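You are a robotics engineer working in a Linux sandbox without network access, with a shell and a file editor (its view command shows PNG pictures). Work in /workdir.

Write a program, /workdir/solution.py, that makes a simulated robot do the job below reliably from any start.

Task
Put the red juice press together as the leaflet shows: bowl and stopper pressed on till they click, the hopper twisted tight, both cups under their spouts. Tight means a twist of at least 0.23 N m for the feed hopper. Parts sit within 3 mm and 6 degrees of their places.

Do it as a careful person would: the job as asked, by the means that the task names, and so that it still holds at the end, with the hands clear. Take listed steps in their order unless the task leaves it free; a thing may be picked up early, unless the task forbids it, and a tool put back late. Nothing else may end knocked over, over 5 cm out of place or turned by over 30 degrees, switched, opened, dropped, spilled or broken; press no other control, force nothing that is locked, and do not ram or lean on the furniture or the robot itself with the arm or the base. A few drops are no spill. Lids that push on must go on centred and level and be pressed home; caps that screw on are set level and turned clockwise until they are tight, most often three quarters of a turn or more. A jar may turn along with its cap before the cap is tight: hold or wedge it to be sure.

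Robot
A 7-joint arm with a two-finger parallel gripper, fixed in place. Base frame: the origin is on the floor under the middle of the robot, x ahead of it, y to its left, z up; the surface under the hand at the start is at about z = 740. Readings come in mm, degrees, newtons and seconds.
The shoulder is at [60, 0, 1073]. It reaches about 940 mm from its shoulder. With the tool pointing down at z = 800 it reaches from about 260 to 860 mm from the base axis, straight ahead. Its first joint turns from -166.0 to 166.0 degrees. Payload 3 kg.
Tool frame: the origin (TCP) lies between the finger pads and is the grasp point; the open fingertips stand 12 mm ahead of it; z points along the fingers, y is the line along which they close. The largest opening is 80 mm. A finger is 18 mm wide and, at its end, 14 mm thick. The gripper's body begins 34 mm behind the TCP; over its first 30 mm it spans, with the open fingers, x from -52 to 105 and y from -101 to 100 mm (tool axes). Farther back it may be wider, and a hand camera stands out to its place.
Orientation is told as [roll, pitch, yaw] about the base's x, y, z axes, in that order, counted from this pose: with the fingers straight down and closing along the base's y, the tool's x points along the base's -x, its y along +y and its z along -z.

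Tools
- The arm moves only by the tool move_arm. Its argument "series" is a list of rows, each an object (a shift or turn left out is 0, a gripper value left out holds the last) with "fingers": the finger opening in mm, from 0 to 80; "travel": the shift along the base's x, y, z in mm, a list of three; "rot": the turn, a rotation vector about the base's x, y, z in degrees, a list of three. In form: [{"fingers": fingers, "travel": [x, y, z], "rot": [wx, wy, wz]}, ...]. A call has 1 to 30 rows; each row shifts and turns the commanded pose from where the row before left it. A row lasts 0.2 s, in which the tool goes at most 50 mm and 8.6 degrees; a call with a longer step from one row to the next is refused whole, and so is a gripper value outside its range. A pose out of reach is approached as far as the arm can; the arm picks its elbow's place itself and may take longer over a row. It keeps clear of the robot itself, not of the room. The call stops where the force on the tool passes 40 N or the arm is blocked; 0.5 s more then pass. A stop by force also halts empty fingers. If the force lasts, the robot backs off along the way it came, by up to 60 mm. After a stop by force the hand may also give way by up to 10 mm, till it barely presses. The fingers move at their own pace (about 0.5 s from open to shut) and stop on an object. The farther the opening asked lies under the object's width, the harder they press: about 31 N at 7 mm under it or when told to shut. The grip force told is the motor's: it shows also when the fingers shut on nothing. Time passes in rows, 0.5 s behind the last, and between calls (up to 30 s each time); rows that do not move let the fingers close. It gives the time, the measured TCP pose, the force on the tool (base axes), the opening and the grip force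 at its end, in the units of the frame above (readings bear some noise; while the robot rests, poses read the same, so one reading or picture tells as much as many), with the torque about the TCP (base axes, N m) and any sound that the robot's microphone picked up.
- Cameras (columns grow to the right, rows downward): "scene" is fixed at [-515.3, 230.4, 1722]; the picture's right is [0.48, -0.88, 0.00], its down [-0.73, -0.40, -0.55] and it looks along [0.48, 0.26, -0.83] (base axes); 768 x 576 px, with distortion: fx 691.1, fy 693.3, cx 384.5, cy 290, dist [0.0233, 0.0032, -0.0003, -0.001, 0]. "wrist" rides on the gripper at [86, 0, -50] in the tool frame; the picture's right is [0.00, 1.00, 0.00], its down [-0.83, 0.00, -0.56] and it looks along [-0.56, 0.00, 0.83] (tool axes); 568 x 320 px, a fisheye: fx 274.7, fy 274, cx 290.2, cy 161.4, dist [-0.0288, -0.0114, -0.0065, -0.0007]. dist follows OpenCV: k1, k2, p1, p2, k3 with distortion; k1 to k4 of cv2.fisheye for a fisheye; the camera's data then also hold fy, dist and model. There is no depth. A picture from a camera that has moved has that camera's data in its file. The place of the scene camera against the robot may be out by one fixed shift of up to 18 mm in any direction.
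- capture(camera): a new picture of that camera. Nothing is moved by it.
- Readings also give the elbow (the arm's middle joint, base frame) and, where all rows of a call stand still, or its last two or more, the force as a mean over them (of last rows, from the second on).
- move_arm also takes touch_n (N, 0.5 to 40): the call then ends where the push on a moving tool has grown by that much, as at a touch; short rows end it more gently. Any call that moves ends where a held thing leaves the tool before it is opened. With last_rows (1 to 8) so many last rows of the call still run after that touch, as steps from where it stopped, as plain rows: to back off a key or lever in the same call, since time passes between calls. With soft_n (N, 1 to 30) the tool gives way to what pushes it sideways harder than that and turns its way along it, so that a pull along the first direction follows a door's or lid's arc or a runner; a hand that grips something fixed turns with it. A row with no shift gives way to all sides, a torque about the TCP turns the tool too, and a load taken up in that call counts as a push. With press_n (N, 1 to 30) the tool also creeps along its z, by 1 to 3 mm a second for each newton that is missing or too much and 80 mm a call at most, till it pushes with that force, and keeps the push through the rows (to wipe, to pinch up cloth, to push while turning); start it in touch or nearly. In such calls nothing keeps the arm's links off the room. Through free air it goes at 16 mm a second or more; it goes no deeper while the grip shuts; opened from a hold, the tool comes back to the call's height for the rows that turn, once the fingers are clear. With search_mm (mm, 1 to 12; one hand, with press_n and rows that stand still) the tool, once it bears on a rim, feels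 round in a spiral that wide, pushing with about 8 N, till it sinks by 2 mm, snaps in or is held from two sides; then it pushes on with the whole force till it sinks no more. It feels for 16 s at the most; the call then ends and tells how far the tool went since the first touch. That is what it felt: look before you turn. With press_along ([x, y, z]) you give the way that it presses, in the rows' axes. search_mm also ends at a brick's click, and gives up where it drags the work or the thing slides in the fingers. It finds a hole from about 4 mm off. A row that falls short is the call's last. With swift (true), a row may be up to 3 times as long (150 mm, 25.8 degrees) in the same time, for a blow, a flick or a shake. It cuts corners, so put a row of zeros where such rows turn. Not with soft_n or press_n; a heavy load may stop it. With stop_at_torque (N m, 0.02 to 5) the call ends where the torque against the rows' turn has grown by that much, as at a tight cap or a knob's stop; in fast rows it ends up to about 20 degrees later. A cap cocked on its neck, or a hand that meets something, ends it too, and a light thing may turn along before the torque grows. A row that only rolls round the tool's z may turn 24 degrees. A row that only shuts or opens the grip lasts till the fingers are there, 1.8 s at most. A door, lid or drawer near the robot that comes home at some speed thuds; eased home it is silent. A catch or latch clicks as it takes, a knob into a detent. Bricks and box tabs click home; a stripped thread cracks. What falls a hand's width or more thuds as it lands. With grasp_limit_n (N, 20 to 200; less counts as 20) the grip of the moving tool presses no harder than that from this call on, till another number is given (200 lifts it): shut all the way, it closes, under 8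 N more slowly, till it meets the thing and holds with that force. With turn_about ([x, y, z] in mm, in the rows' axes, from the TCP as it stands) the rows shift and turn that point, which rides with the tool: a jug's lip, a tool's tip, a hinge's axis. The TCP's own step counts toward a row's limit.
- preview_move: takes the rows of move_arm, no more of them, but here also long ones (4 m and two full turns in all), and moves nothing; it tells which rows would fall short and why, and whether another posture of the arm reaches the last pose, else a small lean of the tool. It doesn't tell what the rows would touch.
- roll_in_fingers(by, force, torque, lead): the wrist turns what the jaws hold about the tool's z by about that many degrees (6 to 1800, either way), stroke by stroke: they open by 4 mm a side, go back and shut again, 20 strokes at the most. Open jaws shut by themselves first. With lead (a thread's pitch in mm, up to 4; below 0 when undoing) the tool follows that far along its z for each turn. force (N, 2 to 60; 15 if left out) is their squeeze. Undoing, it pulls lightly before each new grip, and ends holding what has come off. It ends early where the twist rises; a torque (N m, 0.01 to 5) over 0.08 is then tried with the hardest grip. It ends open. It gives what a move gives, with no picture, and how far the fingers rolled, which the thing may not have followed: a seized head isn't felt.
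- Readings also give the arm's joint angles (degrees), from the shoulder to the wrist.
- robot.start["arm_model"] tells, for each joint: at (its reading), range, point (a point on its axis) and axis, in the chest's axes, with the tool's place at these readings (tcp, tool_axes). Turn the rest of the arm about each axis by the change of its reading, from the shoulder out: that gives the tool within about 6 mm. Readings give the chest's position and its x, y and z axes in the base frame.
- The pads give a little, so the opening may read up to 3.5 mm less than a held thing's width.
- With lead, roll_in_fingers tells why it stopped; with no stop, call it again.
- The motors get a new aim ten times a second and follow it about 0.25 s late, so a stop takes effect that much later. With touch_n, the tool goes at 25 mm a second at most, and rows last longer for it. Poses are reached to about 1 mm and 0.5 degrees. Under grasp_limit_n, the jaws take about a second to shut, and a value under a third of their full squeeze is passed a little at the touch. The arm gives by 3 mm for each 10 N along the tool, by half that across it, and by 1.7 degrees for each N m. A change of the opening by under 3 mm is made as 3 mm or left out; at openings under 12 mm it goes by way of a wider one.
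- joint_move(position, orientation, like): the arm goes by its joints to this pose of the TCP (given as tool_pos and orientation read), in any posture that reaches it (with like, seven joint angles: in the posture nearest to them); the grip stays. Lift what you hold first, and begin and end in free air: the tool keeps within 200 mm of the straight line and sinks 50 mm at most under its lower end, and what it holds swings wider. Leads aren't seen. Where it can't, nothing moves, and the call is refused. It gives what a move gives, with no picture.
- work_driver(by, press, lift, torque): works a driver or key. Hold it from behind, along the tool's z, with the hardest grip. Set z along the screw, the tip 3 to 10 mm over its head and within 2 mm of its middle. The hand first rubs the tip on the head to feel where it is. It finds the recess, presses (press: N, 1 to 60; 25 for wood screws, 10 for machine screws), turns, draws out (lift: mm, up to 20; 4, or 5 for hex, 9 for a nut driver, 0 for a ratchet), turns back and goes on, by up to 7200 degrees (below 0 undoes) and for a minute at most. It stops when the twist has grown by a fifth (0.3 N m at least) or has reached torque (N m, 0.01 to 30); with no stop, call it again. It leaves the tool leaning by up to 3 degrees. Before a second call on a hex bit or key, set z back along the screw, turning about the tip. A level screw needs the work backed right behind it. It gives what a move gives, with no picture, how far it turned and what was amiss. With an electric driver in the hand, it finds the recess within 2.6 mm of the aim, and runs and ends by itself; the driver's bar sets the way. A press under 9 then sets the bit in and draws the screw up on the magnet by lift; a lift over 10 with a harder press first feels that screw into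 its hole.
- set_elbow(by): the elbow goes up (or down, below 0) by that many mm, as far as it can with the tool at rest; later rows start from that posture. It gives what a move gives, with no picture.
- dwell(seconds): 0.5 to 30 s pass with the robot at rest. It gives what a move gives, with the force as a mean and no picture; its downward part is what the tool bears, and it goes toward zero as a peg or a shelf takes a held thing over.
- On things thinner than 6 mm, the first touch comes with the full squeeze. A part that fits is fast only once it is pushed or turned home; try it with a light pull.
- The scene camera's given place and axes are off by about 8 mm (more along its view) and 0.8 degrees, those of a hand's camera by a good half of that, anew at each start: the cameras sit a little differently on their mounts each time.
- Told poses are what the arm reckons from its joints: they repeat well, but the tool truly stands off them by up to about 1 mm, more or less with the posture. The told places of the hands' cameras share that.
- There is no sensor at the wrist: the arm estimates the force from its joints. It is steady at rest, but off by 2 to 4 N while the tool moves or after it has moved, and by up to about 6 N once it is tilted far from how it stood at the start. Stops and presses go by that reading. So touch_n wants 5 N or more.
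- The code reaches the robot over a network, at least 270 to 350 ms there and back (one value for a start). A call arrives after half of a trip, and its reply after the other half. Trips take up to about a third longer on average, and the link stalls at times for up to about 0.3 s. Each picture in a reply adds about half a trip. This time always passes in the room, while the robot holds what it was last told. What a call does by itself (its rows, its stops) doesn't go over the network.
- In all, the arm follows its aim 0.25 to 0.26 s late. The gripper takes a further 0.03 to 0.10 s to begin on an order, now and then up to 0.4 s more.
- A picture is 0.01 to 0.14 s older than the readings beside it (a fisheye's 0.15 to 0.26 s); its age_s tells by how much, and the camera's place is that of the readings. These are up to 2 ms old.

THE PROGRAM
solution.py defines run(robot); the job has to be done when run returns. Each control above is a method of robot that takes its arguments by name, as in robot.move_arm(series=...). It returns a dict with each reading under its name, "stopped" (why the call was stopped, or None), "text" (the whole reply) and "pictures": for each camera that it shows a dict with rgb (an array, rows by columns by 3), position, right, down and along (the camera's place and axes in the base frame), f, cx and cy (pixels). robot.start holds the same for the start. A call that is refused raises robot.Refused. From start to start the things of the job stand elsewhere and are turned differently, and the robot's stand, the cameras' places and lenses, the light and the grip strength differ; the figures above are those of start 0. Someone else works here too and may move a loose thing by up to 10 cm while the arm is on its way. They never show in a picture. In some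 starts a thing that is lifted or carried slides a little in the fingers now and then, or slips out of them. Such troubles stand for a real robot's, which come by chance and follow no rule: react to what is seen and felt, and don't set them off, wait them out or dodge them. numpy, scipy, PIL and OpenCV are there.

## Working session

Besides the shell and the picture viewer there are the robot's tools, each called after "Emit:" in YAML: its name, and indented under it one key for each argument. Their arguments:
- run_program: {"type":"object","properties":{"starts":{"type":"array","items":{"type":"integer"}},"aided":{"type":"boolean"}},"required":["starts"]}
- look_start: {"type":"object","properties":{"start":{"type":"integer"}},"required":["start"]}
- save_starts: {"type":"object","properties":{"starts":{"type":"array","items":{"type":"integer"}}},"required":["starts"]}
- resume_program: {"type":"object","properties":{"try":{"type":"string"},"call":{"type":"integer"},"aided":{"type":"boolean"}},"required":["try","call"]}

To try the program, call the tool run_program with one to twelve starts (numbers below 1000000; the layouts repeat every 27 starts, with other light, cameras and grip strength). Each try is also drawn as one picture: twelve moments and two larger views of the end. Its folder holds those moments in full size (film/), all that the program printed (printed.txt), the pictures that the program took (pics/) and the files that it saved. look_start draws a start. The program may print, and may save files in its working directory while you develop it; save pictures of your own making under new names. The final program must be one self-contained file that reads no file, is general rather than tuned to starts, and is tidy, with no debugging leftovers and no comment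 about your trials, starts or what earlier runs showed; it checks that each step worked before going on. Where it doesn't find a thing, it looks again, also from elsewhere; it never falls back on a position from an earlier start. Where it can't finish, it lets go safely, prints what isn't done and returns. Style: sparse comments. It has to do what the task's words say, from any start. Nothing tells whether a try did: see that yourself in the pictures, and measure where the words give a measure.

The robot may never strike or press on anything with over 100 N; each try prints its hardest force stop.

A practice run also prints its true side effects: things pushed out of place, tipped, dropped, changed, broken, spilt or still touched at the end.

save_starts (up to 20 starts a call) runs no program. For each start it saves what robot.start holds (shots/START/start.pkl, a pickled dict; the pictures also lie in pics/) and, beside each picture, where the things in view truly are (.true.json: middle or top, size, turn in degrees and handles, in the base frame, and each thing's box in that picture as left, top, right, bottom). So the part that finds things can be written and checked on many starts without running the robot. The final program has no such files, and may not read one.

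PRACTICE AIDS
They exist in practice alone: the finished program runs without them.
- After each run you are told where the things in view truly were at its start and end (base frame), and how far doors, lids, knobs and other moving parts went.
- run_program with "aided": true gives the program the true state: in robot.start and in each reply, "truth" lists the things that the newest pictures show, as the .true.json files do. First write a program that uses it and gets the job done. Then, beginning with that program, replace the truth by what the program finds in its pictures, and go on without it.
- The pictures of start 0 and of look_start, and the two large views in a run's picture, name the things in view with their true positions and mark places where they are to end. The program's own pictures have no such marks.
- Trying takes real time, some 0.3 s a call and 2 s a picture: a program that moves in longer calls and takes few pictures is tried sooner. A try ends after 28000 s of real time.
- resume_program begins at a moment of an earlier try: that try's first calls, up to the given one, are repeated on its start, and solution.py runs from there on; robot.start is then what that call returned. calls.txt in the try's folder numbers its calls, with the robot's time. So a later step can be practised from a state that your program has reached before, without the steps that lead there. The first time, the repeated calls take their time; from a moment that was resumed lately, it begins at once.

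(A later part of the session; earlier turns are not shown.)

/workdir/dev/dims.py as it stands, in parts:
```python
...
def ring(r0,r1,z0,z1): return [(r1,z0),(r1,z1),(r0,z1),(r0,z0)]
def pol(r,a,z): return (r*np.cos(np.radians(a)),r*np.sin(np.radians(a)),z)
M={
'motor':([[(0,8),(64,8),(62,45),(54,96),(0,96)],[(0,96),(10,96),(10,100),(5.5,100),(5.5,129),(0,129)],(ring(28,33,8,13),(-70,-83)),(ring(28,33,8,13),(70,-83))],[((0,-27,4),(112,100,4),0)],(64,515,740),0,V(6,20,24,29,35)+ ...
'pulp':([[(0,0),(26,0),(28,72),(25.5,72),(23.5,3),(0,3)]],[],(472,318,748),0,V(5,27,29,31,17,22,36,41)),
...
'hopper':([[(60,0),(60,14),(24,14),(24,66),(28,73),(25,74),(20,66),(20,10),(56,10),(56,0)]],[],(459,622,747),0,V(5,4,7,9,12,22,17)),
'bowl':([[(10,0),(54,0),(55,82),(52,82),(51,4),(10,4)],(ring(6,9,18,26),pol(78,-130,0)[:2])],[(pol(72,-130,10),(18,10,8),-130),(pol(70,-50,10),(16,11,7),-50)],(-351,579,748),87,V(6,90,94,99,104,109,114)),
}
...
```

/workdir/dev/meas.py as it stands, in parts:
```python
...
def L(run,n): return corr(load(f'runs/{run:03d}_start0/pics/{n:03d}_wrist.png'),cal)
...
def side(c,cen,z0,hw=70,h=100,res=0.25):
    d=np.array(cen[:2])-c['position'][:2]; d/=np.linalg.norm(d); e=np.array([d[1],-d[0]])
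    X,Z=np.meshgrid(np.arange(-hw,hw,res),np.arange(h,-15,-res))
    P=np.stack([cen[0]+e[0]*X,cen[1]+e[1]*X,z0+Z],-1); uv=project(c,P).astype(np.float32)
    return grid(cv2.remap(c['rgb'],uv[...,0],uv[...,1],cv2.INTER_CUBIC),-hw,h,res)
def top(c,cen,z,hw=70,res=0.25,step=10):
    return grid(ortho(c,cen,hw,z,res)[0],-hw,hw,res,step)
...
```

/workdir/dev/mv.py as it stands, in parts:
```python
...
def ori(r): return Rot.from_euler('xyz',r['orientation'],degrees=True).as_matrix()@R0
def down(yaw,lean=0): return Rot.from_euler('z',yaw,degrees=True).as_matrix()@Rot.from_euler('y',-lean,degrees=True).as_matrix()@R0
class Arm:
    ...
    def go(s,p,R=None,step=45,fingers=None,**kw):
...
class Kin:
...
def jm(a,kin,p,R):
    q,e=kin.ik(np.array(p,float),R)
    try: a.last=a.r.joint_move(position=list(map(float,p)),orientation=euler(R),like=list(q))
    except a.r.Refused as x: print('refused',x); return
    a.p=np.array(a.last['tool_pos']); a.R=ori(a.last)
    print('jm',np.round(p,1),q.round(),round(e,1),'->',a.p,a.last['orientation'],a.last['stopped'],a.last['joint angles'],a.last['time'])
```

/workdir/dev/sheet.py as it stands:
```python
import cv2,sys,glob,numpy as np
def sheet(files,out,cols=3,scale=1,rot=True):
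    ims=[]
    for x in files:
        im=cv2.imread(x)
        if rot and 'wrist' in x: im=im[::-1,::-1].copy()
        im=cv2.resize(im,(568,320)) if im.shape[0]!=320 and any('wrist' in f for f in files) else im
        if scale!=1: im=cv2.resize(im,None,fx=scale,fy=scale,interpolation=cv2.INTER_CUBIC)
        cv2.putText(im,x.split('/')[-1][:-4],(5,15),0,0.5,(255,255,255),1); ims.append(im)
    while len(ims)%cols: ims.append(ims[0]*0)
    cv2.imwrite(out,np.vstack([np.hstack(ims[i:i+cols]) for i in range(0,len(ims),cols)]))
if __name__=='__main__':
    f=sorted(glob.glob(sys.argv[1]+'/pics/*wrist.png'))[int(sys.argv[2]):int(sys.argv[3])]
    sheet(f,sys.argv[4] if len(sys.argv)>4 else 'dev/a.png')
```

View /workdir/dev/d_motor.png

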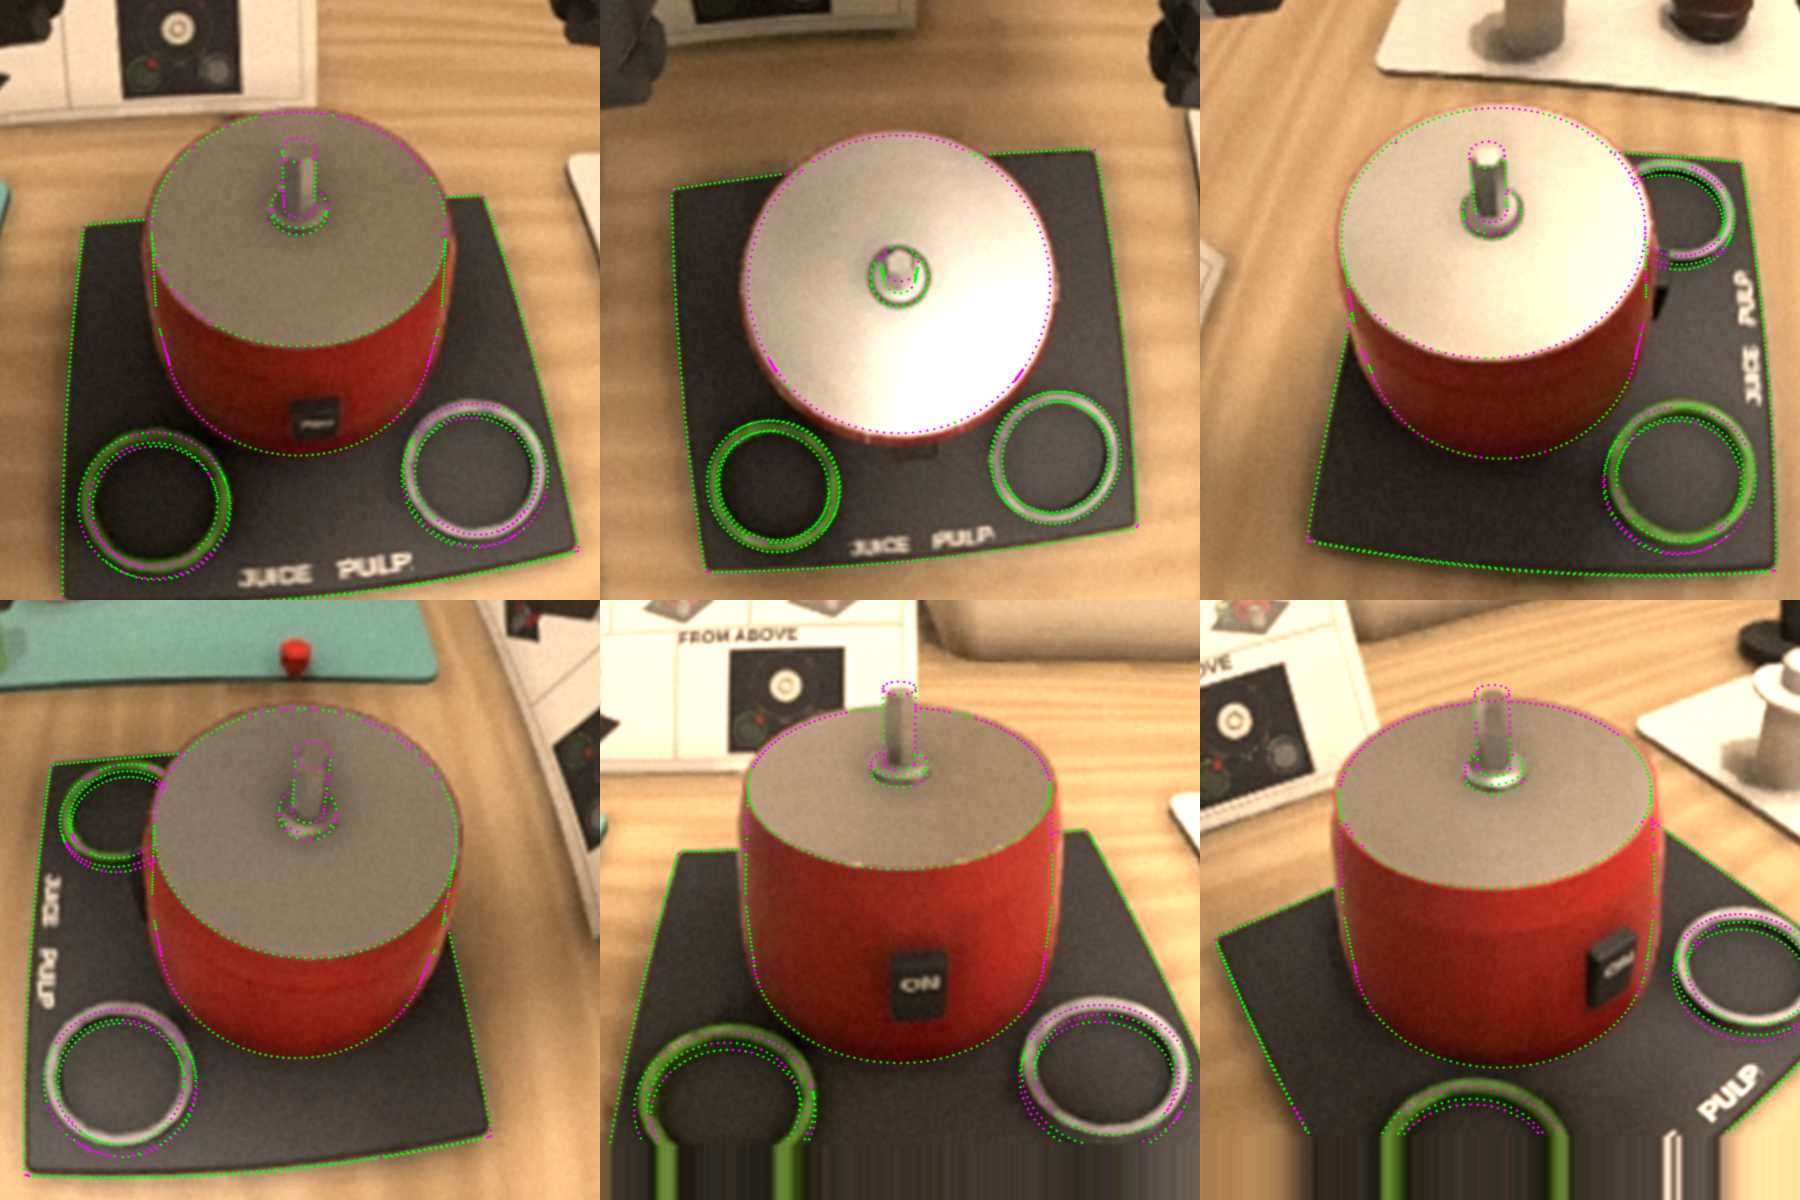

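View /workdir/dev/d_bowl.png

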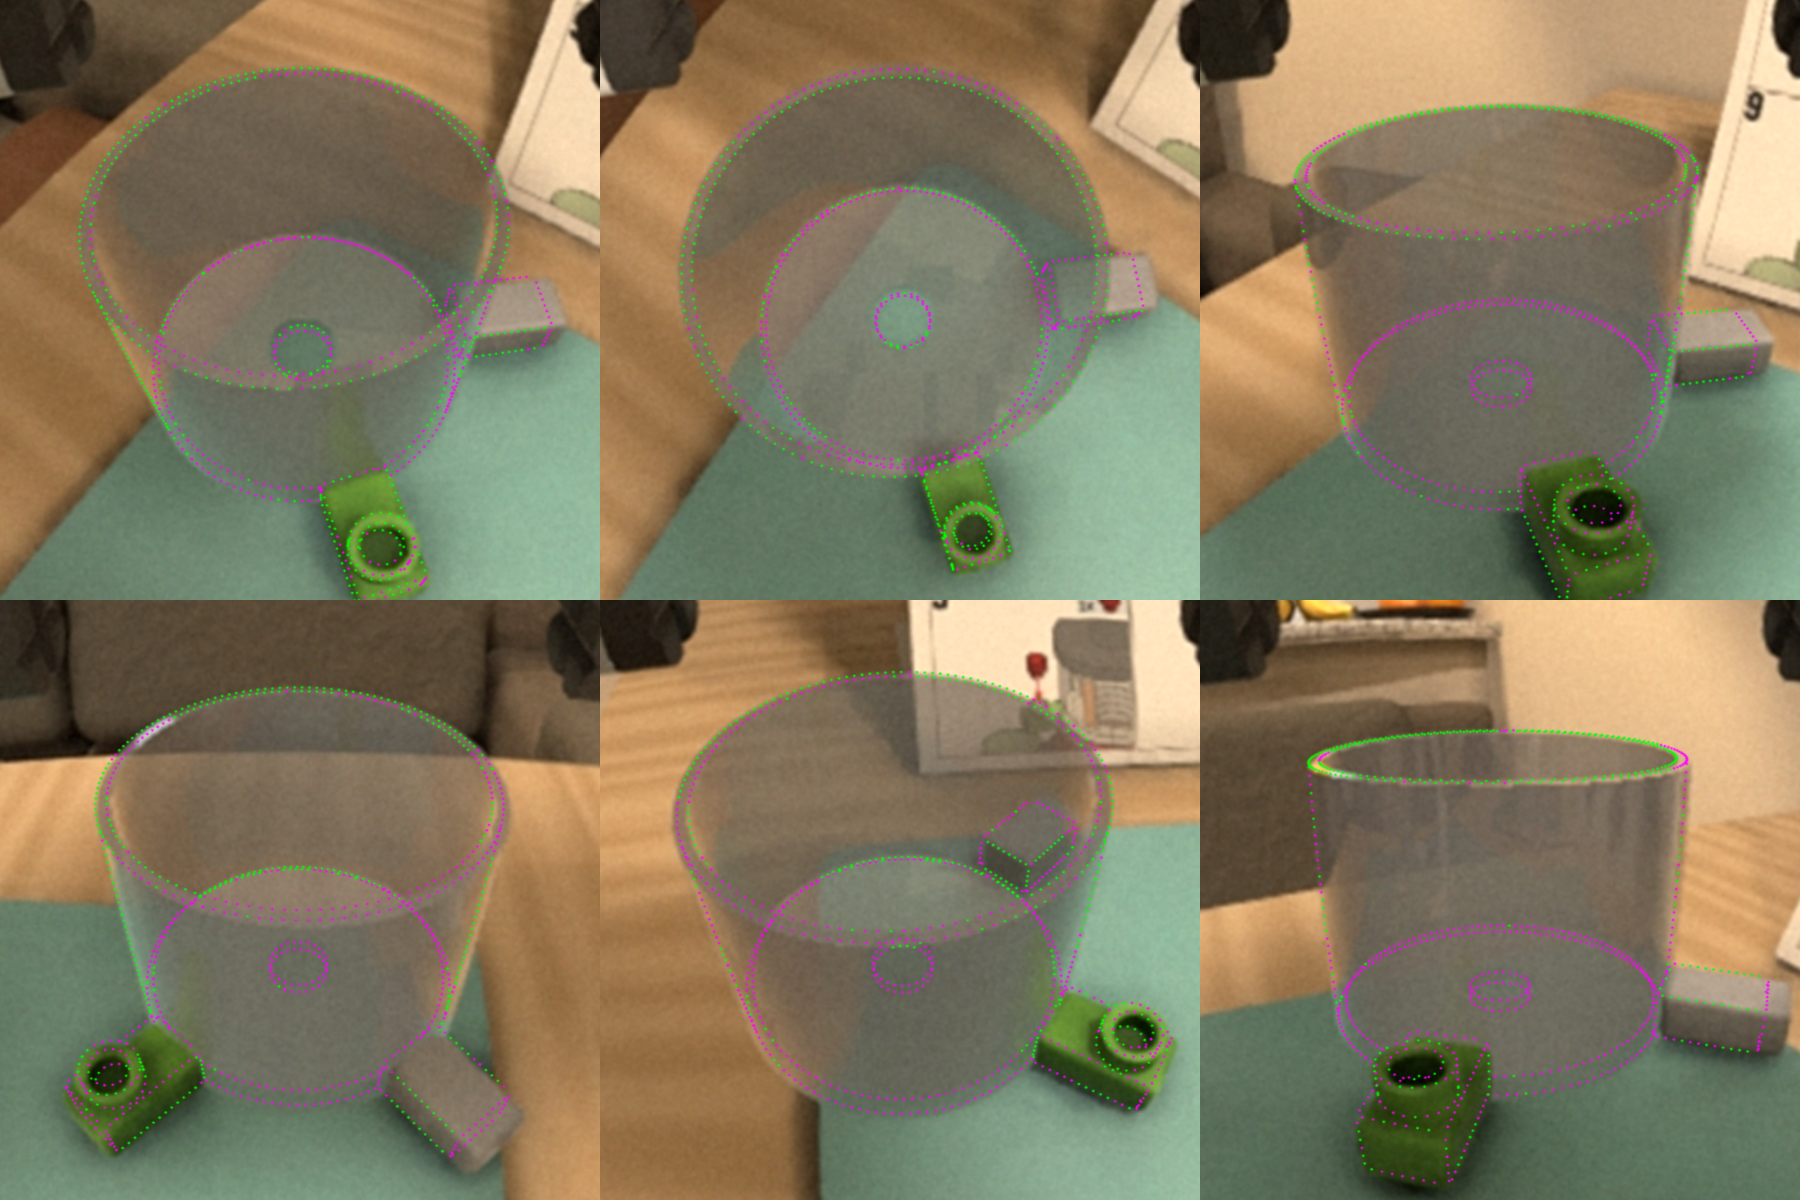

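```bash
cd /workdir && python3 - <<'E'
s=open('dev/dims.py').read()
import re
s=s.replace("[(0,8),(64,8),(62,45),(54,96),(0,96)],[(0,96),(10,96),(10,100),(5.5,100),(5.5,129),(0,129)],(ring(28,33,8,13),(-70,-83)),(ring(28,33,8,13),(70,-83))","[(0,8),(67,8),(63,70),(55.5,98),(0,98)],[(0,98),(11,98),(11,100),(5.5,100),(5.5,128),(0,128)],(ring(27,31.8,14,19),(-68,-82)),(ring(27,31.8,14,19),(68,-82))")
s=s.replace("(0,-27,4),(112,100,4)","(0,-27,5),(111.6,99.6,3)")
s=s.replace("[(10,0),(54,0),(55,82),(52,82),(51,4),(10,4)],(ring(6,9,18,26),pol(78,-130,0)[:2])],[(pol(72,-130,10),(18,10,8),-130),(pol(70,-50,10),(16,11,7),-50)]","[(11.5,0),(55.5,0),(55.5,82),(52.5,82),(52.5,4),(11.5,4)],(ring(5.8,8.5,16,25),pol(78,-130,0)[:2])],[(pol(73,-130,9.5),(19,10,6.5),-130),(pol(73,-50,10),(19,11,6),-50)]")
s=s.replace("(-351,579,748),87","(-354.7,582.5,748),87.5")
open('dev/dims.py','w').write(s)
E
python3 dev/dims.py motor bowl; python3 - <<'E'
import sys; sys.path.insert(0,'/workdir/dev')
from meas import *
ax=np.array([-354.7,582.5]); g=ax+78*np.array([np.cos(np.radians(-42.3)),np.sin(np.radians(-42.3))])
t=[top(L(6,n),g,773,25,0.11,5) for n in (90,94,99,104)]
t+=[side(L(6,n),g,748,25,35,0.11) for n in (104,114)]+[side(L(6,14),(133,433.5),740,40,65,0.176)[:455,:455],side(L(5,41),(133,433.5),740,40,65,0.176)[:455,:455]]
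t=[x[:454,:454] for x in t]
cv2.imwrite('dev/a.png',np.vstack([np.hstack(t[:4]),np.hstack(t[4:])]))
E
```

```text
motor [ 65.01 515.43 740.  ] [ 0.  -0.   0.5] 0.75
    1 [67.  8.] n 498 d [-0.9  3.9] q 0.82
    3 [55.5 98. ] n 1096 d [ 0.  -0.6] q 0.7
    51 [67.  8.] n 350 d [0.1 0. ] q 0.73
    52 [63. 70.] n 192 d [0.2 0. ] q 0.62
    101 [11. 98.] n 138 d [ 0.2 -0.5] q 0.54
    102 [ 11. 100.] n 186 d [-0.   0.2] q 0.55
    103 [  5.5 100. ] n 78 d [-1.  -0.4] q 0.29
    104 [  5.5 128. ] n 128 d [-1.8  0.1] q 0.38
    151 [11. 98.] n 16 d [-0.3  0. ] q 0.36
    153 [  5.5 100. ] n 192 d [-0.1  0. ] q 0.48
    200 [31.8 14. ] n 203 d [-0.   5.6  0.3  0.1] q 0.88
    201 [31.8 19. ] n 520 d [0.  0.4 0.2 0. ] q 0.9
    202 [27. 19.] n 448 d [-0.4 -1.2  0.3 -0.1] q 0.77
    203 [27. 14.] n 319 d [-0.2  3.4  0.2 -0.2] q 0.76
    250 [31.8 14. ] n 36 d [0.1 0.  0.1 0.3] q 0.93
    300 [31.8 14. ] n 215 d [-0.1  5.1 -0.2  0. ] q 0.91
    301 [31.8 19. ] n 499 d [ 0.1  0.6 -0.2 -0. ] q 0.91
    302 [27. 19.] n 418 d [-0.4 -1.4  0.1 -0.1] q 0.86
    303 [27. 14.] n 276 d [-0.2  2.9  0.  -0.2] q 0.89
    350 [31.8 14. ] n 33 d [ 0.1  0.  -0.1 -0. ] q 0.93
    1000 [   0.3 -126.6    2. ] n 162 d [-0.   0.2  1.9] q 0.95
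    1002 [  -0.3 -126.6    8. ] n 433 d [-0.  -0.1 -0.4] q 0.91
    1003 [-4.5 72.6  8. ] n 231 d [-0.  -0.2  0.1] q 0.89
    1004 [-111.6  -11.7    2. ] n 122 d [ 0.1 -0.   2.1] q 0.85
    1005 [-111.6  -28.4    8. ] n 521 d [ 0.1  0.  -0.1] q 0.86
    1006 [111.6 -27.6   2. ] n 79 d [-0.8  0.   0.1] q 0.98
    1007 [111.6 -27.    8. ] n 495 d [-0.5 -0.   1. ] q 0.92
bowl [-354.82  582.96  748.  ] [-0.   0.  87.5] 0.39
    0 [11.5  0. ] n 168 d [-0.4  1.8] q 0.13
    1 [55.5  0. ] n 753 d [ 0.3 -0.2] q 0.27
    2 [55.5 82. ] n 834 d [ 0.1 -0.6] q 0.51
    3 [52.5 82. ] n 786 d [-0.6  0.1] q 0.36
    4 [52.5  4. ] n 741 d [ 0.1 -0.3] q 0.26
    5 [11.5  4. ] n 168 d [0.  1.2] q 0.18
    51 [55.5  0. ] n 319 d [0. 0.] q 0.44
    100 [ 8.5 16. ] n 70 d [ 0.6  0.4 -0.1 -0.9] q 0.43
    101 [ 8.5 25. ] n 126 d [-0.4  0.  -0.1  0.7] q 0.47
    102 [ 5.8 25. ] n 96 d [ 0.3 -0.3 -0.6 -1.4] q 0.67
    103 [ 5.8 16. ] n 38 d [ 0.2  0.6 -0.4 -1.3] q 0.49
    150 [ 8.5 16. ] n 48 d [-0.2  0.   0.4  0.6] q 0.48
    1000 [-54.8 -49.7   3. ] n 61 d [-0.2  0.2  0.9] q 0.58
    1001 [-39.3 -62.3   3. ] n 30 d [ 0.4 -0.4 -1.6] q 0.72
    1002 [-54.6 -49.5  16. ] n 78 d [-0.2  0.2 -1.2] q 0.49
    1003 [-39.1 -62.2  16. ] n 81 d [ 1.  -0.8 -1.3] q 0.54
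    1005 [-35.5 -40.7  16. ] n 42 d [-0.7 -0.9  0.1] q 0.59
    1006 [-60.2 -69.6   3. ] n 30 d [-0.2 -0.3 -0.3] q 0.67
    1007 [-59.9 -69.8  16. ] n 42 d [-0.6 -0.7  1.5] q 0.37
    1008 [-42.4 -34.9   9.7] n 21 d [-0.1 -1.3 -0. ] q 0.46
    1009 [-66.8 -64.    9.5] n 30 d [ 0.2 -0.8  0. ] q 0.41
    1010 [-27.1 -47.8  10.5] n 20 d [-0.7 -2.2  0. ] q 0.43
    1011 [-51.5 -76.9  10.1] n 26 d [-0.5 -0.6 -0. ] q 0.53
    1100 [ 38.5 -63.    4. ] n 90 d [-0.5 -0.4  0.5] q 0.41
    1102 [ 38.5 -63.   16. ] n 90 d [ 0.2  0.2 -0. ] q 0.65
    1103 [ 55.3 -48.9  16. ] n 90 d [-1.2 -1.   1.3] q 0.49
    1104 [ 33.8 -42.1   4. ] n 34 d [-0.9  1.  -0.7] q 0.2
    1105 [ 34.1 -41.8  16. ] n 48 d [ 1.  -1.2 -0.7] q 0.37
    1107 [ 58.6 -71.   16. ] n 48 d [ 0.6 -0.7  0.7] q 0.42
    1108 [ 26.3 -48.4   9.2] n 24 d [ 2.  -0.2  0. ] q 0.41
    1109 [ 50.7 -77.5   9.2] n 24 d [ 1.5 -0.2 -0. ] q 0.45
    1110 [ 43.1 -34.3   9.2] n 16 d [ 1.4 -2.6  0. ] q 0.23
```

View /workdir/dev/a.png

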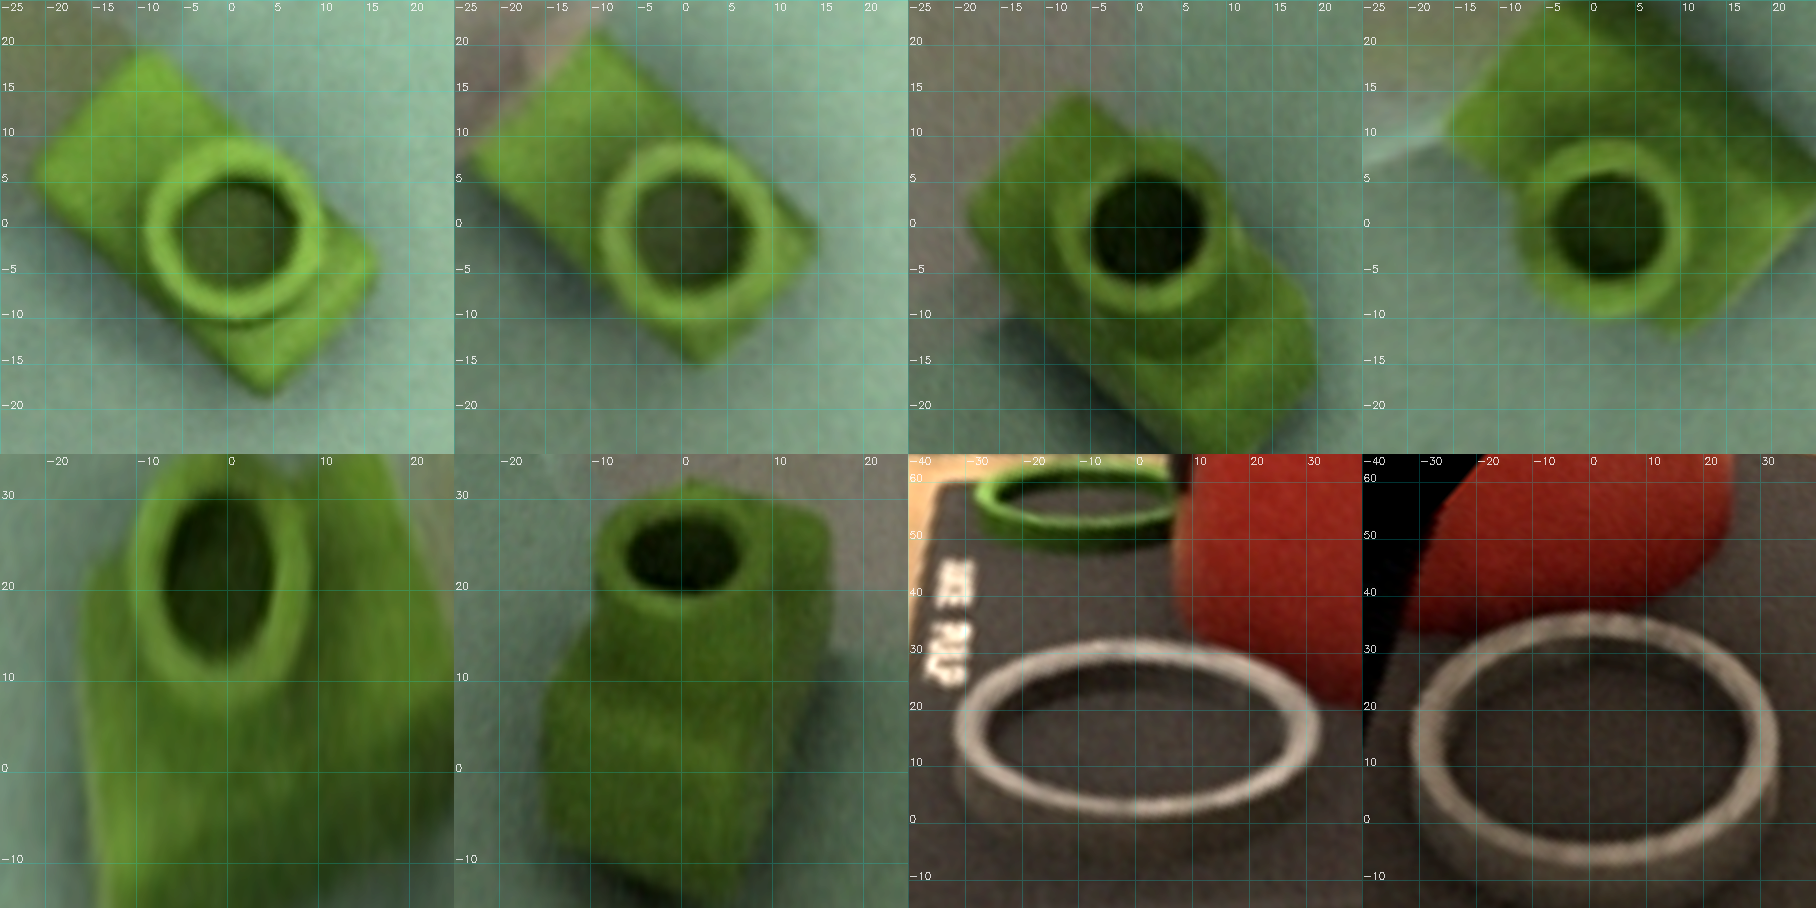

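```bash
cd /workdir && cat > solution.py <<'E'
import sys,time,os
sys.path.insert(0,'/workdir/dev')
from mv import *
np.set_printoptions(suppress=True,precision=2)
def run(robot):
    a=Arm(robot); kin=Kin(robot.start)
    def raw(rows,**kw):
        r=robot.move_arm(series=rows,**kw); a.p=np.array(r['tool_pos']); a.R=ori(r); a.last=r
        print('raw',rows[0],len(rows),'->',r['tool_pos'],r['orientation'],'F',r['ft_force'],r['torque'],r['opening'],r['grasp_force'],r['stopped'],r['time']); return r
    jm(a,kin,[-100,450,950],down(100))
    for i in range(3): raw([{}])
    for d in (0.3,0.3,0.3,0.5,0.5,1,1,-1,-1,-.5,-.5,2,2,-4,10,-10,40,-40): raw([{'travel':[d,0,0]}])
    for d in (10,-10,10,-10): raw([{'travel':[d,0,0]},{},{},{}])
    for i in range(4): raw([{'travel':[0,0,-2]}]*5)
    for i in range(2): raw([{'travel':[0,0,20]}])
    for f in (60,40,20,0):
        raw([{'fingers':f}]); robot.capture(camera='wrist')
    raw([{'fingers':50}])
    a.go([-258.7,378.8,900],down(130)); a.go([-258.7,378.8,814])
    for f in (56,60,64,68,72,80):
        r=raw([{'fingers':f}])
    print(r['text']); robot.capture(camera='wrist')
    r=a.go([-258.7,378.8,880]); print(r['text']); robot.capture(camera='wrist'); robot.capture(camera='scene')
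    r=a.go([-258.7,378.8,814]); raw([{'fingers':50}]); a.go([-258.7,378.8,900])
    a.go([-354.8,582.8,900],down(120)); a.go([-354.8,582.8,824])
    for f in (60,64,68,72,76,80):
        r=raw([{'fingers':f}])
    print(r['text']); robot.capture(camera='wrist')
    r=a.go([-354.8,582.8,880]); print(r['text']); robot.capture(camera='wrist'); print(robot.capture(camera='scene')['truth'])
    a.go([-354.8,582.8,824]); raw([{'fingers':50}]); a.go([-354.8,582.8,900])
E
```

```text
(no output)
```

Emit:
run_program:
  starts: [0]
  aided: true

```text
start 0: the program ran to its end; ended at 96 s after 71 calls; force stops 0; side effects: none; picture: runs/007_start0/film.png
truly, at the start (base frame, mm): juicer motor middle [65.0, 488.0, 804.0], turned 0.0 degrees; juice cup middle [-143.0, 318.0, 784.0], turned -90.0 degrees; pulp cup middle [472.0, 318.0, 784.0], turned 161.0 degrees; wiper cage middle [-259.0, 378.0, 782.0], turned 67.0 degrees; strainer basket middle [460.0, 453.0, 785.0], turned -175.0 degrees; auger middle [308.0, 397.0, 784.0], turned 94.0 degrees; pusher middle [273.0, 516.0, 788.0], turned -91.0 degrees; juicing bowl middle [-344.0, 583.0, 789.0], turned 87.0 degrees; feed hopper middle [457.0, 620.0, 785.0], turned -53.0 degrees; spout stopper middle [-109.0, 535.0, 759.0], turned 116.0 degrees; white draining board middle [374.0, 447.0, 744.0], turned -2.0 degrees
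truly, at the end (base frame, mm): juicer motor middle [65.0, 488.0, 804.0], turned 0.0 degrees; juice cup middle [-143.0, 318.0, 784.0], turned -90.0 degrees; wiper cage middle [-259.0, 382.0, 782.0], turned 74.0 degrees; auger middle [308.0, 397.0, 784.0], turned 94.0 degrees; juicing bowl middle [-344.0, 583.0, 789.0], turned 87.0 degrees; feed hopper middle [457.0, 620.0, 785.0], turned -53.0 degrees; spout stopper middle [-109.0, 535.0, 759.0], turned 116.0 degrees; teal draining board middle [-252.0, 472.0, 744.0], turned -4.0 degrees; juicer leaflet middle [-114.0, 779.0, 873.0], turned -4.0 degrees
9, 0.91, 0.48]
torque: [-0.12, 0.11, -0.05]
opening: 75.8
grasp_force: 0.0
joint angles: [95.8, 55.9, 39.3, 83.0, -39.5, 55.4, 25.9]
elbow: [-22.1, 291.2, 1198.0]
joints allow a turn about the tool's z of: [110.0, -240.0]
chest position: [0.0, 0.0, 1073.0]
chest axes: [[1.0, 0.0, 0.0], [0.0, 1.0, 0.0], [0.0, 0.0, 1.0]]
go [-354.8  582.8  880. ] -> [-353.9  582.8  878.6] [0.1, 0.0, 119.6] None [94.1, 50.9, 41.7, 84.0, -36.7, 59.3, 24.7]
time: 90.9
tool_pos: [-353.9, 582.8, 878.6]
orientation: [0.1, 0.0, 119.6]
ft_force: [-0.3, 1.1, -2.1]
torque: [-0.1, -0.08, -0.09]
opening: 75.8
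grasp_force: 0.0
joint angles: [94.1, 50.9, 41.7, 84.0, -36.7, 59.3, 24.7]
elbow: [-14.9, 278.8, 1225.0]
joints allow a turn about the tool's z of: [110.0, -240.0]
chest position: [0.0, 0.0, 1073.0]
chest axes: [[1.0, 0.0, 0.0], [0.0, 1.0, 0.0], [0.0, 0.0, 1.0]]
[{'name': 'juicer motor', 'centre': [65.0, 488.0, 804.0], 'size': [224.0, 200.0, 129.0], 'yaw': 0.0, 'tilt': 0, 'foot_top_z': [740.0, 869.0]}, {'name': 'juice cup', 'centre': [-143.0, 318.0, 784.0], 'size': [58.0, 58.0, 72.0], 'yaw': -90.0, 'tilt': 0, 'foot_top_z': [748.0, 820.0]}, {'name': 'wiper cage', 'centre': [-259.0, 382.0, 782.0], 'size': [102.0, 102.0, 68.0], 'yaw': 74.0, 'tilt': 0, 'foot_top_z': [748.0, 816.0]}, {'name': 'auger', 'centre': [308.0, 397.0, 784.0], 'size': [60.0, 60.0, 72.0], 'yaw': 94.0, 'tilt': 0, 'foot_top_z': [748.0, 820.0]}, {'name': 'juicing bowl', 'centre': [-343.0, 583.0, 843.0], 'size': [137.0, 135.0, 82.0], 'yaw': 87.0, 'tilt': 0, 'foot_top_z': [802.0, 884.0]}, {'name': 'feed hopper', 'centre': [457.0, 620.0, 785.0], 'size': [121.0, 121.0, 74.0], 'yaw': -53.0, 'tilt': 8, 'foot_top_z': [737.0, 833.0]}, {'name': 'spout stopper', 'centre': [-109.0, 535.0, 759.0], 'size': [19.0, 19.0, 22.0], 'yaw': 116.0, 'tilt': 0, 'foot_top_z': [748.0, 770.0]}, {'name': 'teal draining board', 'centre': [-252.0, 472.0, 744.0], 'size': [280.0, 340.0, 8.0], 'yaw': -4.0, 'tilt': 0, 'foot_top_z': [740.0, 748.0]}, {'name': 'juicer leaflet', 'centre': [-114.0, 779.0, 873.0], 'size': [420.0, 193.0, 265.0], 'yaw': -4.0, 'tilt': 0, 'foot_top_z': [740.0, 1005.0]}]
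go [-354.8  582.8  824. ] -> [-355.8  582.6  825.2] [0.1, 0.0, 119.6] None [96.1, 55.6, 38.8, 83.0, -38.9, 55.2, 25.7]
raw {'fingers': 50} 1 -> [-355.8, 582.6, 825.0] [0.1, 0.1, 120.1] F [-0.1, 1.4, 0.4] [-0.09, -0.08, 0.11] 49.6 0.1 None 94.3
go [-354.8  582.8  900. ] -> [-354.4  582.8  899.9] [0.2, 0.0, 120.1] None [94.0, 49.0, 42.1, 83.8, -35.2, 60.9, 23.4]
```

```bash
cd /workdir && grep -E "^(raw|go|jm)" runs/007_start0/printed.txt | cut -c1-200; grep -vE "^(raw|go|jm|time|tool_pos|orient|ft_f|torque|opening|grasp_f|joint|elbow|chest|\[)" runs/007_start0/printed.txt; python3 dev/sheet.py runs/007_start0 1 10 dev/a.png
```

```text
jm [-100  450  950] [110.  -1.  -0. 140.   0.  41.  10.] 0.0 -> [-100.3  449.9  950.1] [0.0, -0.2, 99.9] None [99.4, -1.6, 10.3, 140.3, 0.5, 41.1, 9.4] 2.5
raw {} 1 -> [-99.9, 450.1, 950.0] [0.1, -0.1, 99.8] F [1.5, 0.4, 1.0] [0.05, 0.09, 0.12] 79.9 0.1 None 3.5
raw {} 1 -> [-99.9, 450.1, 950.0] [0.1, -0.1, 99.8] F [1.3, 0.5, 1.2] [0.05, 0.09, 0.11] 79.9 0.0 None 4.5
raw {} 1 -> [-99.9, 450.1, 950.0] [0.1, -0.1, 99.8] F [1.4, 0.3, 1.1] [0.06, 0.09, 0.13] 79.9 0.0 None 5.5
raw {'travel': [0.3, 0, 0]} 1 -> [-99.9, 450.1, 950.0] [0.1, -0.1, 99.8] F [1.1, 0.4, 1.1] [0.02, 0.06, 0.11] 79.9 0.0 None 6.4
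raw {'travel': [0.3, 0, 0]} 1 -> [-99.9, 450.1, 950.0] [0.1, -0.1, 99.8] F [1.3, 0.5, 1.2] [0.03, 0.09, 0.1] 79.9 0.0 None 7.4
raw {'travel': [0.3, 0, 0]} 1 -> [-99.1, 450.5, 950.3] [0.1, -0.1, 99.8] F [0.8, 0.4, 1.2] [0.0, 0.14, 0.06] 79.9 0.1 None 8.4
raw {'travel': [0.5, 0, 0]} 1 -> [-98.6, 449.5, 950.1] [0.1, -0.2, 99.8] F [0.5, 0.1, 1.1] [-0.01, 0.16, 0.01] 79.9 0.0 None 9.4
raw {'travel': [0.5, 0, 0]} 1 -> [-97.6, 450.1, 950.1] [0.1, -0.1, 99.8] F [0.5, -0.1, 0.9] [-0.01, 0.04, 0.07] 79.9 0.1 None 10.4
raw {'travel': [1, 0, 0]} 1 -> [-97.6, 450.1, 950.0] [0.1, -0.1, 99.8] F [0.5, 0.0, 1.0] [-0.02, 0.06, 0.06] 79.9 0.0 None 11.3
raw {'travel': [1, 0, 0]} 1 -> [-96.3, 449.9, 950.0] [0.1, -0.1, 99.8] F [0.4, -0.1, 1.1] [-0.05, 0.03, 0.06] 79.9 0.0 None 12.3
raw {'travel': [-1, 0, 0]} 1 -> [-96.4, 449.9, 949.9] [0.1, -0.1, 99.8] F [0.5, 0.0, 1.3] [-0.03, 0.02, 0.08] 79.9 0.1 None 13.3
raw {'travel': [-1, 0, 0]} 1 -> [-97.9, 450.0, 950.1] [0.1, -0.1, 99.8] F [1.3, 0.0, 1.2] [0.06, -0.02, -0.03] 79.9 0.1 None 14.3
raw {'travel': [-0.5, 0, 0]} 1 -> [-98.5, 449.7, 949.7] [0.1, -0.1, 99.8] F [1.4, 0.2, 0.9] [0.06, 0.13, 0.01] 79.9 0.0 None 15.2
raw {'travel': [-0.5, 0, 0]} 1 -> [-98.5, 449.7, 949.7] [0.1, -0.1, 99.8] F [1.3, 0.3, 1.2] [0.06, 0.12, 0.0] 79.9 0.1 None 16.2
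raw {'travel': [2, 0, 0]} 1 -> [-97.4, 450.1, 950.1] [0.1, -0.1, 99.8] F [0.8, 0.2, 0.9] [-0.02, 0.06, -0.05] 79.9 0.0 None 17.2
raw {'travel': [2, 0, 0]} 1 -> [-94.8, 449.9, 949.8] [0.1, -0.1, 99.8] F [0.1, 0.6, 0.8] [-0.28, 0.0, 0.09] 79.9 0.0 None 18.2
raw {'travel': [-4, 0, 0]} 1 -> [-99.1, 449.7, 949.9] [0.1, -0.1, 99.8] F [0.7, 0.9, 1.1] [0.01, 0.1, -0.02] 79.9 0.0 None 19.2
raw {'travel': [10, 0, 0]} 1 -> [-88.4, 449.5, 949.8] [0.1, -0.1, 99.7] F [-0.4, 1.7, 0.7] [-0.43, -0.05, 0.07] 79.9 0.0 None 20.2
raw {'travel': [-10, 0, 0]} 1 -> [-98.7, 449.5, 949.7] [0.0, -0.1, 99.8] F [0.9, 1.6, 0.9] [-0.01, 0.11, -0.02] 79.9 0.0 None 21.1
raw {'travel': [40, 0, 0]} 1 -> [-58.7, 450.3, 950.1] [0.2, -0.2, 99.8] F [-1.8, 1.3, 0.6] [-0.41, -0.26, -0.14] 79.9 0.2 None 22.1
raw {'travel': [-40, 0, 0]} 1 -> [-99.1, 450.2, 949.9] [-0.1, -0.1, 99.7] F [2.0, 1.2, 0.4] [-0.1, 0.11, 0.03] 79.9 0.0 None 23.1
raw {'travel': [10, 0, 0]} 4 -> [-89.3, 449.8, 949.9] [0.1, -0.1, 99.8] F [0.2, 1.6, 0.1] [-0.36, 0.07, 0.0] 79.9 0.1 None 24.7
raw {'travel': [-10, 0, 0]} 4 -> [-99.0, 450.3, 950.1] [0.1, -0.1, 99.8] F [2.4, 0.4, 0.3] [0.18, 0.25, 0.06] 79.9 0.1 None 26.3
raw {'travel': [10, 0, 0]} 4 -> [-89.1, 449.9, 950.3] [0.1, -0.1, 99.8] F [-0.5, 1.2, 0.3] [-0.37, -0.09, 0.0] 79.9 0.0 None 27.8
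raw {'travel': [-10, 0, 0]} 4 -> [-99.1, 449.9, 950.2] [0.1, -0.1, 99.8] F [1.9, 1.2, 1.1] [0.07, 0.13, 0.12] 79.9 0.0 None 29.4
raw {'travel': [0, 0, -2]} 5 -> [-99.1, 450.1, 939.6] [0.1, -0.1, 99.8] F [0.1, 0.6, 1.8] [-0.14, 0.03, 0.22] 79.9 0.0 None 31.2
raw {'travel': [0, 0, -2]} 5 -> [-99.0, 449.8, 929.7] [0.1, -0.1, 99.8] F [0.3, 0.4, 1.8] [-0.1, 0.15, 0.06] 79.9 0.1 None 33.0
raw {'travel': [0, 0, -2]} 5 -> [-99.4, 449.8, 920.0] [0.1, -0.1, 99.8] F [0.1, 0.0, 1.4] [0.05, 0.06, 0.25] 79.9 0.0 None 34.8
raw {'travel': [0, 0, -2]} 5 -> [-99.2, 450.0, 910.0] [0.1, -0.1, 99.8] F [0.4, 1.6, 1.2] [-0.17, 0.02, 0.12] 79.9 0.1 None 36.5
raw {'travel': [0, 0, 20]} 1 -> [-98.9, 450.2, 930.6] [0.1, -0.2, 99.8] F [-0.3, 1.4, -0.5] [-0.14, 0.0, -0.2] 79.9 0.0 None 37.5
raw {'travel': [0, 0, 20]} 1 -> [-99.1, 449.9, 950.1] [0.1, -0.2, 99.8] F [0.2, 1.0, -0.2] [-0.12, 0.1, -0.12] 79.9 0.0 None 38.5
raw {'fingers': 60} 1 -> [-99.0, 450.0, 950.2] [0.1, -0.1, 99.8] F [0.0, 1.1, 0.1] [-0.12, 0.07, -0.14] 59.8 0.1 None 39.7
raw {'fingers': 40} 1 -> [-99.0, 450.0, 950.2] [0.1, -0.1, 99.8] F [0.1, 1.3, 0.1] [-0.14, 0.08, -0.13] 40.1 0.0 None 41.5
raw {'fingers': 20} 1 -> [-99.0, 450.0, 950.2] [0.1, -0.1, 99.8] F [0.2, 1.1, 0.1] [-0.15, 0.1, -0.15] 20.1 0.1 None 43.1
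raw {'fingers': 0} 1 -> [-99.0, 450.0, 950.2] [0.1, -0.1, 99.8] F [-0.1, 0.9, 0.1] [-0.11, 0.08, -0.14] 0.0 24.4 None 44.8
raw {'fingers': 50} 1 -> [-99.0, 450.0, 950.2] [0.1, -0.1, 99.8] F [0.1, 1.0, 0.0] [-0.12, 0.07, -0.15] 49.6 0.1 None 46.6
go [-258.7  378.8  900. ] -> [-258.8  378.7  899.6] [-0.2, 0.4, 130.0] None [64.6, 17.5, 64.1, 136.9, -26.1, 38.6, 18.7]
go [-258.7  378.8  814. ] -> [-258.2  379.   814.3] [-0.2, 0.1, 130.2] None [79.5, 29.4, 45.8, 135.0, -43.5, 31.1, 30.3]
raw {'fingers': 56} 1 -> [-258.1, 379.0, 814.0] [-0.1, 0.1, 130.2] F [-0.6, 1.1, 1.2] [-0.05, -0.1, -0.07] 55.8 0.0 None 52.2
raw {'fingers': 60} 1 -> [-258.1, 379.0, 814.0] [-0.1, 0.1, 130.2] F [-0.5, 1.1, 1.1] [-0.05, -0.09, -0.08] 59.8 0.2 None 53.4
raw {'fingers': 64} 1 -> [-258.1, 378.9, 814.0] [-0.2, 0.1, 130.2] F [-0.6, 1.1, 1.2] [-0.06, -0.08, -0.08] 63.6 0.0 None 54.6
raw {'fingers': 68} 1 -> [-258.1, 379.0, 814.0] [-0.2, 0.1, 130.2] F [-0.5, 1.0, 1.1] [-0.05, -0.09, -0.06] 64.6 0.1 None 55.8
raw {'fingers': 72} 1 -> [-258.1, 379.0, 814.0] [-0.2, 0.1, 130.2] F [-0.5, 1.1, 0.9] [-0.06, -0.11, -0.07] 65.6 0.0 None 61.5
raw {'fingers': 80} 1 -> [-258.1, 379.0, 813.9] [-0.2, 0.1, 130.2] F [-0.5, 1.0, 1.0] [-0.03, -0.08, -0.08] 66.3 0.0 None 67.4
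go [-258.7  378.8  880. ] -> [-258.7  378.7  880. ] [-0.2, 0.0, 130.2] None [68.9, 20.0, 59.0, 137.1, -30.2, 36.1, 21.2]
go [-258.7  378.8  814. ] -> [-258.8  379.   814.1] [-0.2, 0.1, 130.2] None [79.9, 29.2, 45.5, 135.0, -43.2, 31.0, 30.2]
raw {'fingers': 50} 1 -> [-259.1, 378.9, 814.2] [-0.2, 0.1, 130.2] F [0.8, 1.4, 0.2] [-0.24, 0.1, 0.08] 50.3 0.1 None 72.5
go [-258.7  378.8  900. ] -> [-258.4  379.   900.7] [-0.2, -0.1, 130.3] None [65.2, 16.5, 63.5, 137.4, -24.9, 37.7, 17.5]
go [-354.8  582.8  900. ] -> [-354.8  583.2  899. ] [0.1, 0.3, 120.1] None [94.4, 49.3, 41.9, 83.1, -35.0, 61.5, 23.3]
go [-354.8  582.8  824. ] -> [-355.5  583.2  825.7] [0.0, 0.0, 120.1] None [95.8, 55.9, 39.4, 82.8, -39.6, 55.6, 25.4]
raw {'fingers': 60} 1 -> [-355.4, 582.7, 825.2] [0.0, 0.0, 119.7] F [0.7, 1.1, 0.4] [-0.14, 0.11, -0.02] 60.2 0.0 None 78.1
raw {'fingers': 64} 1 -> [-355.5, 582.7, 825.2] [0.0, 0.0, 119.7] F [0.8, 1.1, 0.4] [-0.12, 0.12, -0.03] 64.3 0.1 None 79.5
raw {'fingers': 68} 1 -> [-355.5, 582.7, 825.2] [0.0, 0.0, 119.7] F [0.7, 1.1, 0.6] [-0.12, 0.13, -0.04] 68.3 0.2 None 81.0
raw {'fingers': 72} 1 -> [-355.5, 582.7, 825.2] [0.0, 0.0, 119.7] F [0.7, 1.1, 0.6] [-0.13, 0.15, -0.02] 72.4 0.1 None 82.5
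raw {'fingers': 76} 1 -> [-355.4, 582.8, 825.2] [0.1, 0.0, 119.7] F [0.9, 1.3, 0.3] [-0.13, 0.2, -0.04] 74.8 0.0 None 83.5
raw {'fingers': 80} 1 -> [-355.4, 582.8, 825.2] [0.1, 0.0, 119.7] F [0.8, 0.9, 0.5] [-0.12, 0.11, -0.05] 75.8 0.0 None 89.3
go [-354.8  582.8  880. ] -> [-353.9  582.8  878.6] [0.1, 0.0, 119.6] None [94.1, 50.9, 41.7, 84.0, -36.7, 59.3, 24.7]
go [-354.8  582.8  824. ] -> [-355.8  582.6  825.2] [0.1, 0.0, 119.6] None [96.1, 55.6, 38.8, 83.0, -38.9, 55.2, 25.7]
raw {'fingers': 50} 1 -> [-355.8, 582.6, 825.0] [0.1, 0.1, 120.1] F [-0.1, 1.4, 0.4] [-0.09, -0.08, 0.11] 49.6 0.1 None 94.3
go [-354.8  582.8  900. ] -> [-354.4  582.8  899.9] [0.2, 0.0, 120.1] None [94.0, 49.0, 42.1, 83.8, -35.2, 60.9, 23.4]
mean force: [-0.52, 1.09, 1.02]
mean force: [0.9, 0.91, 0.48]
```

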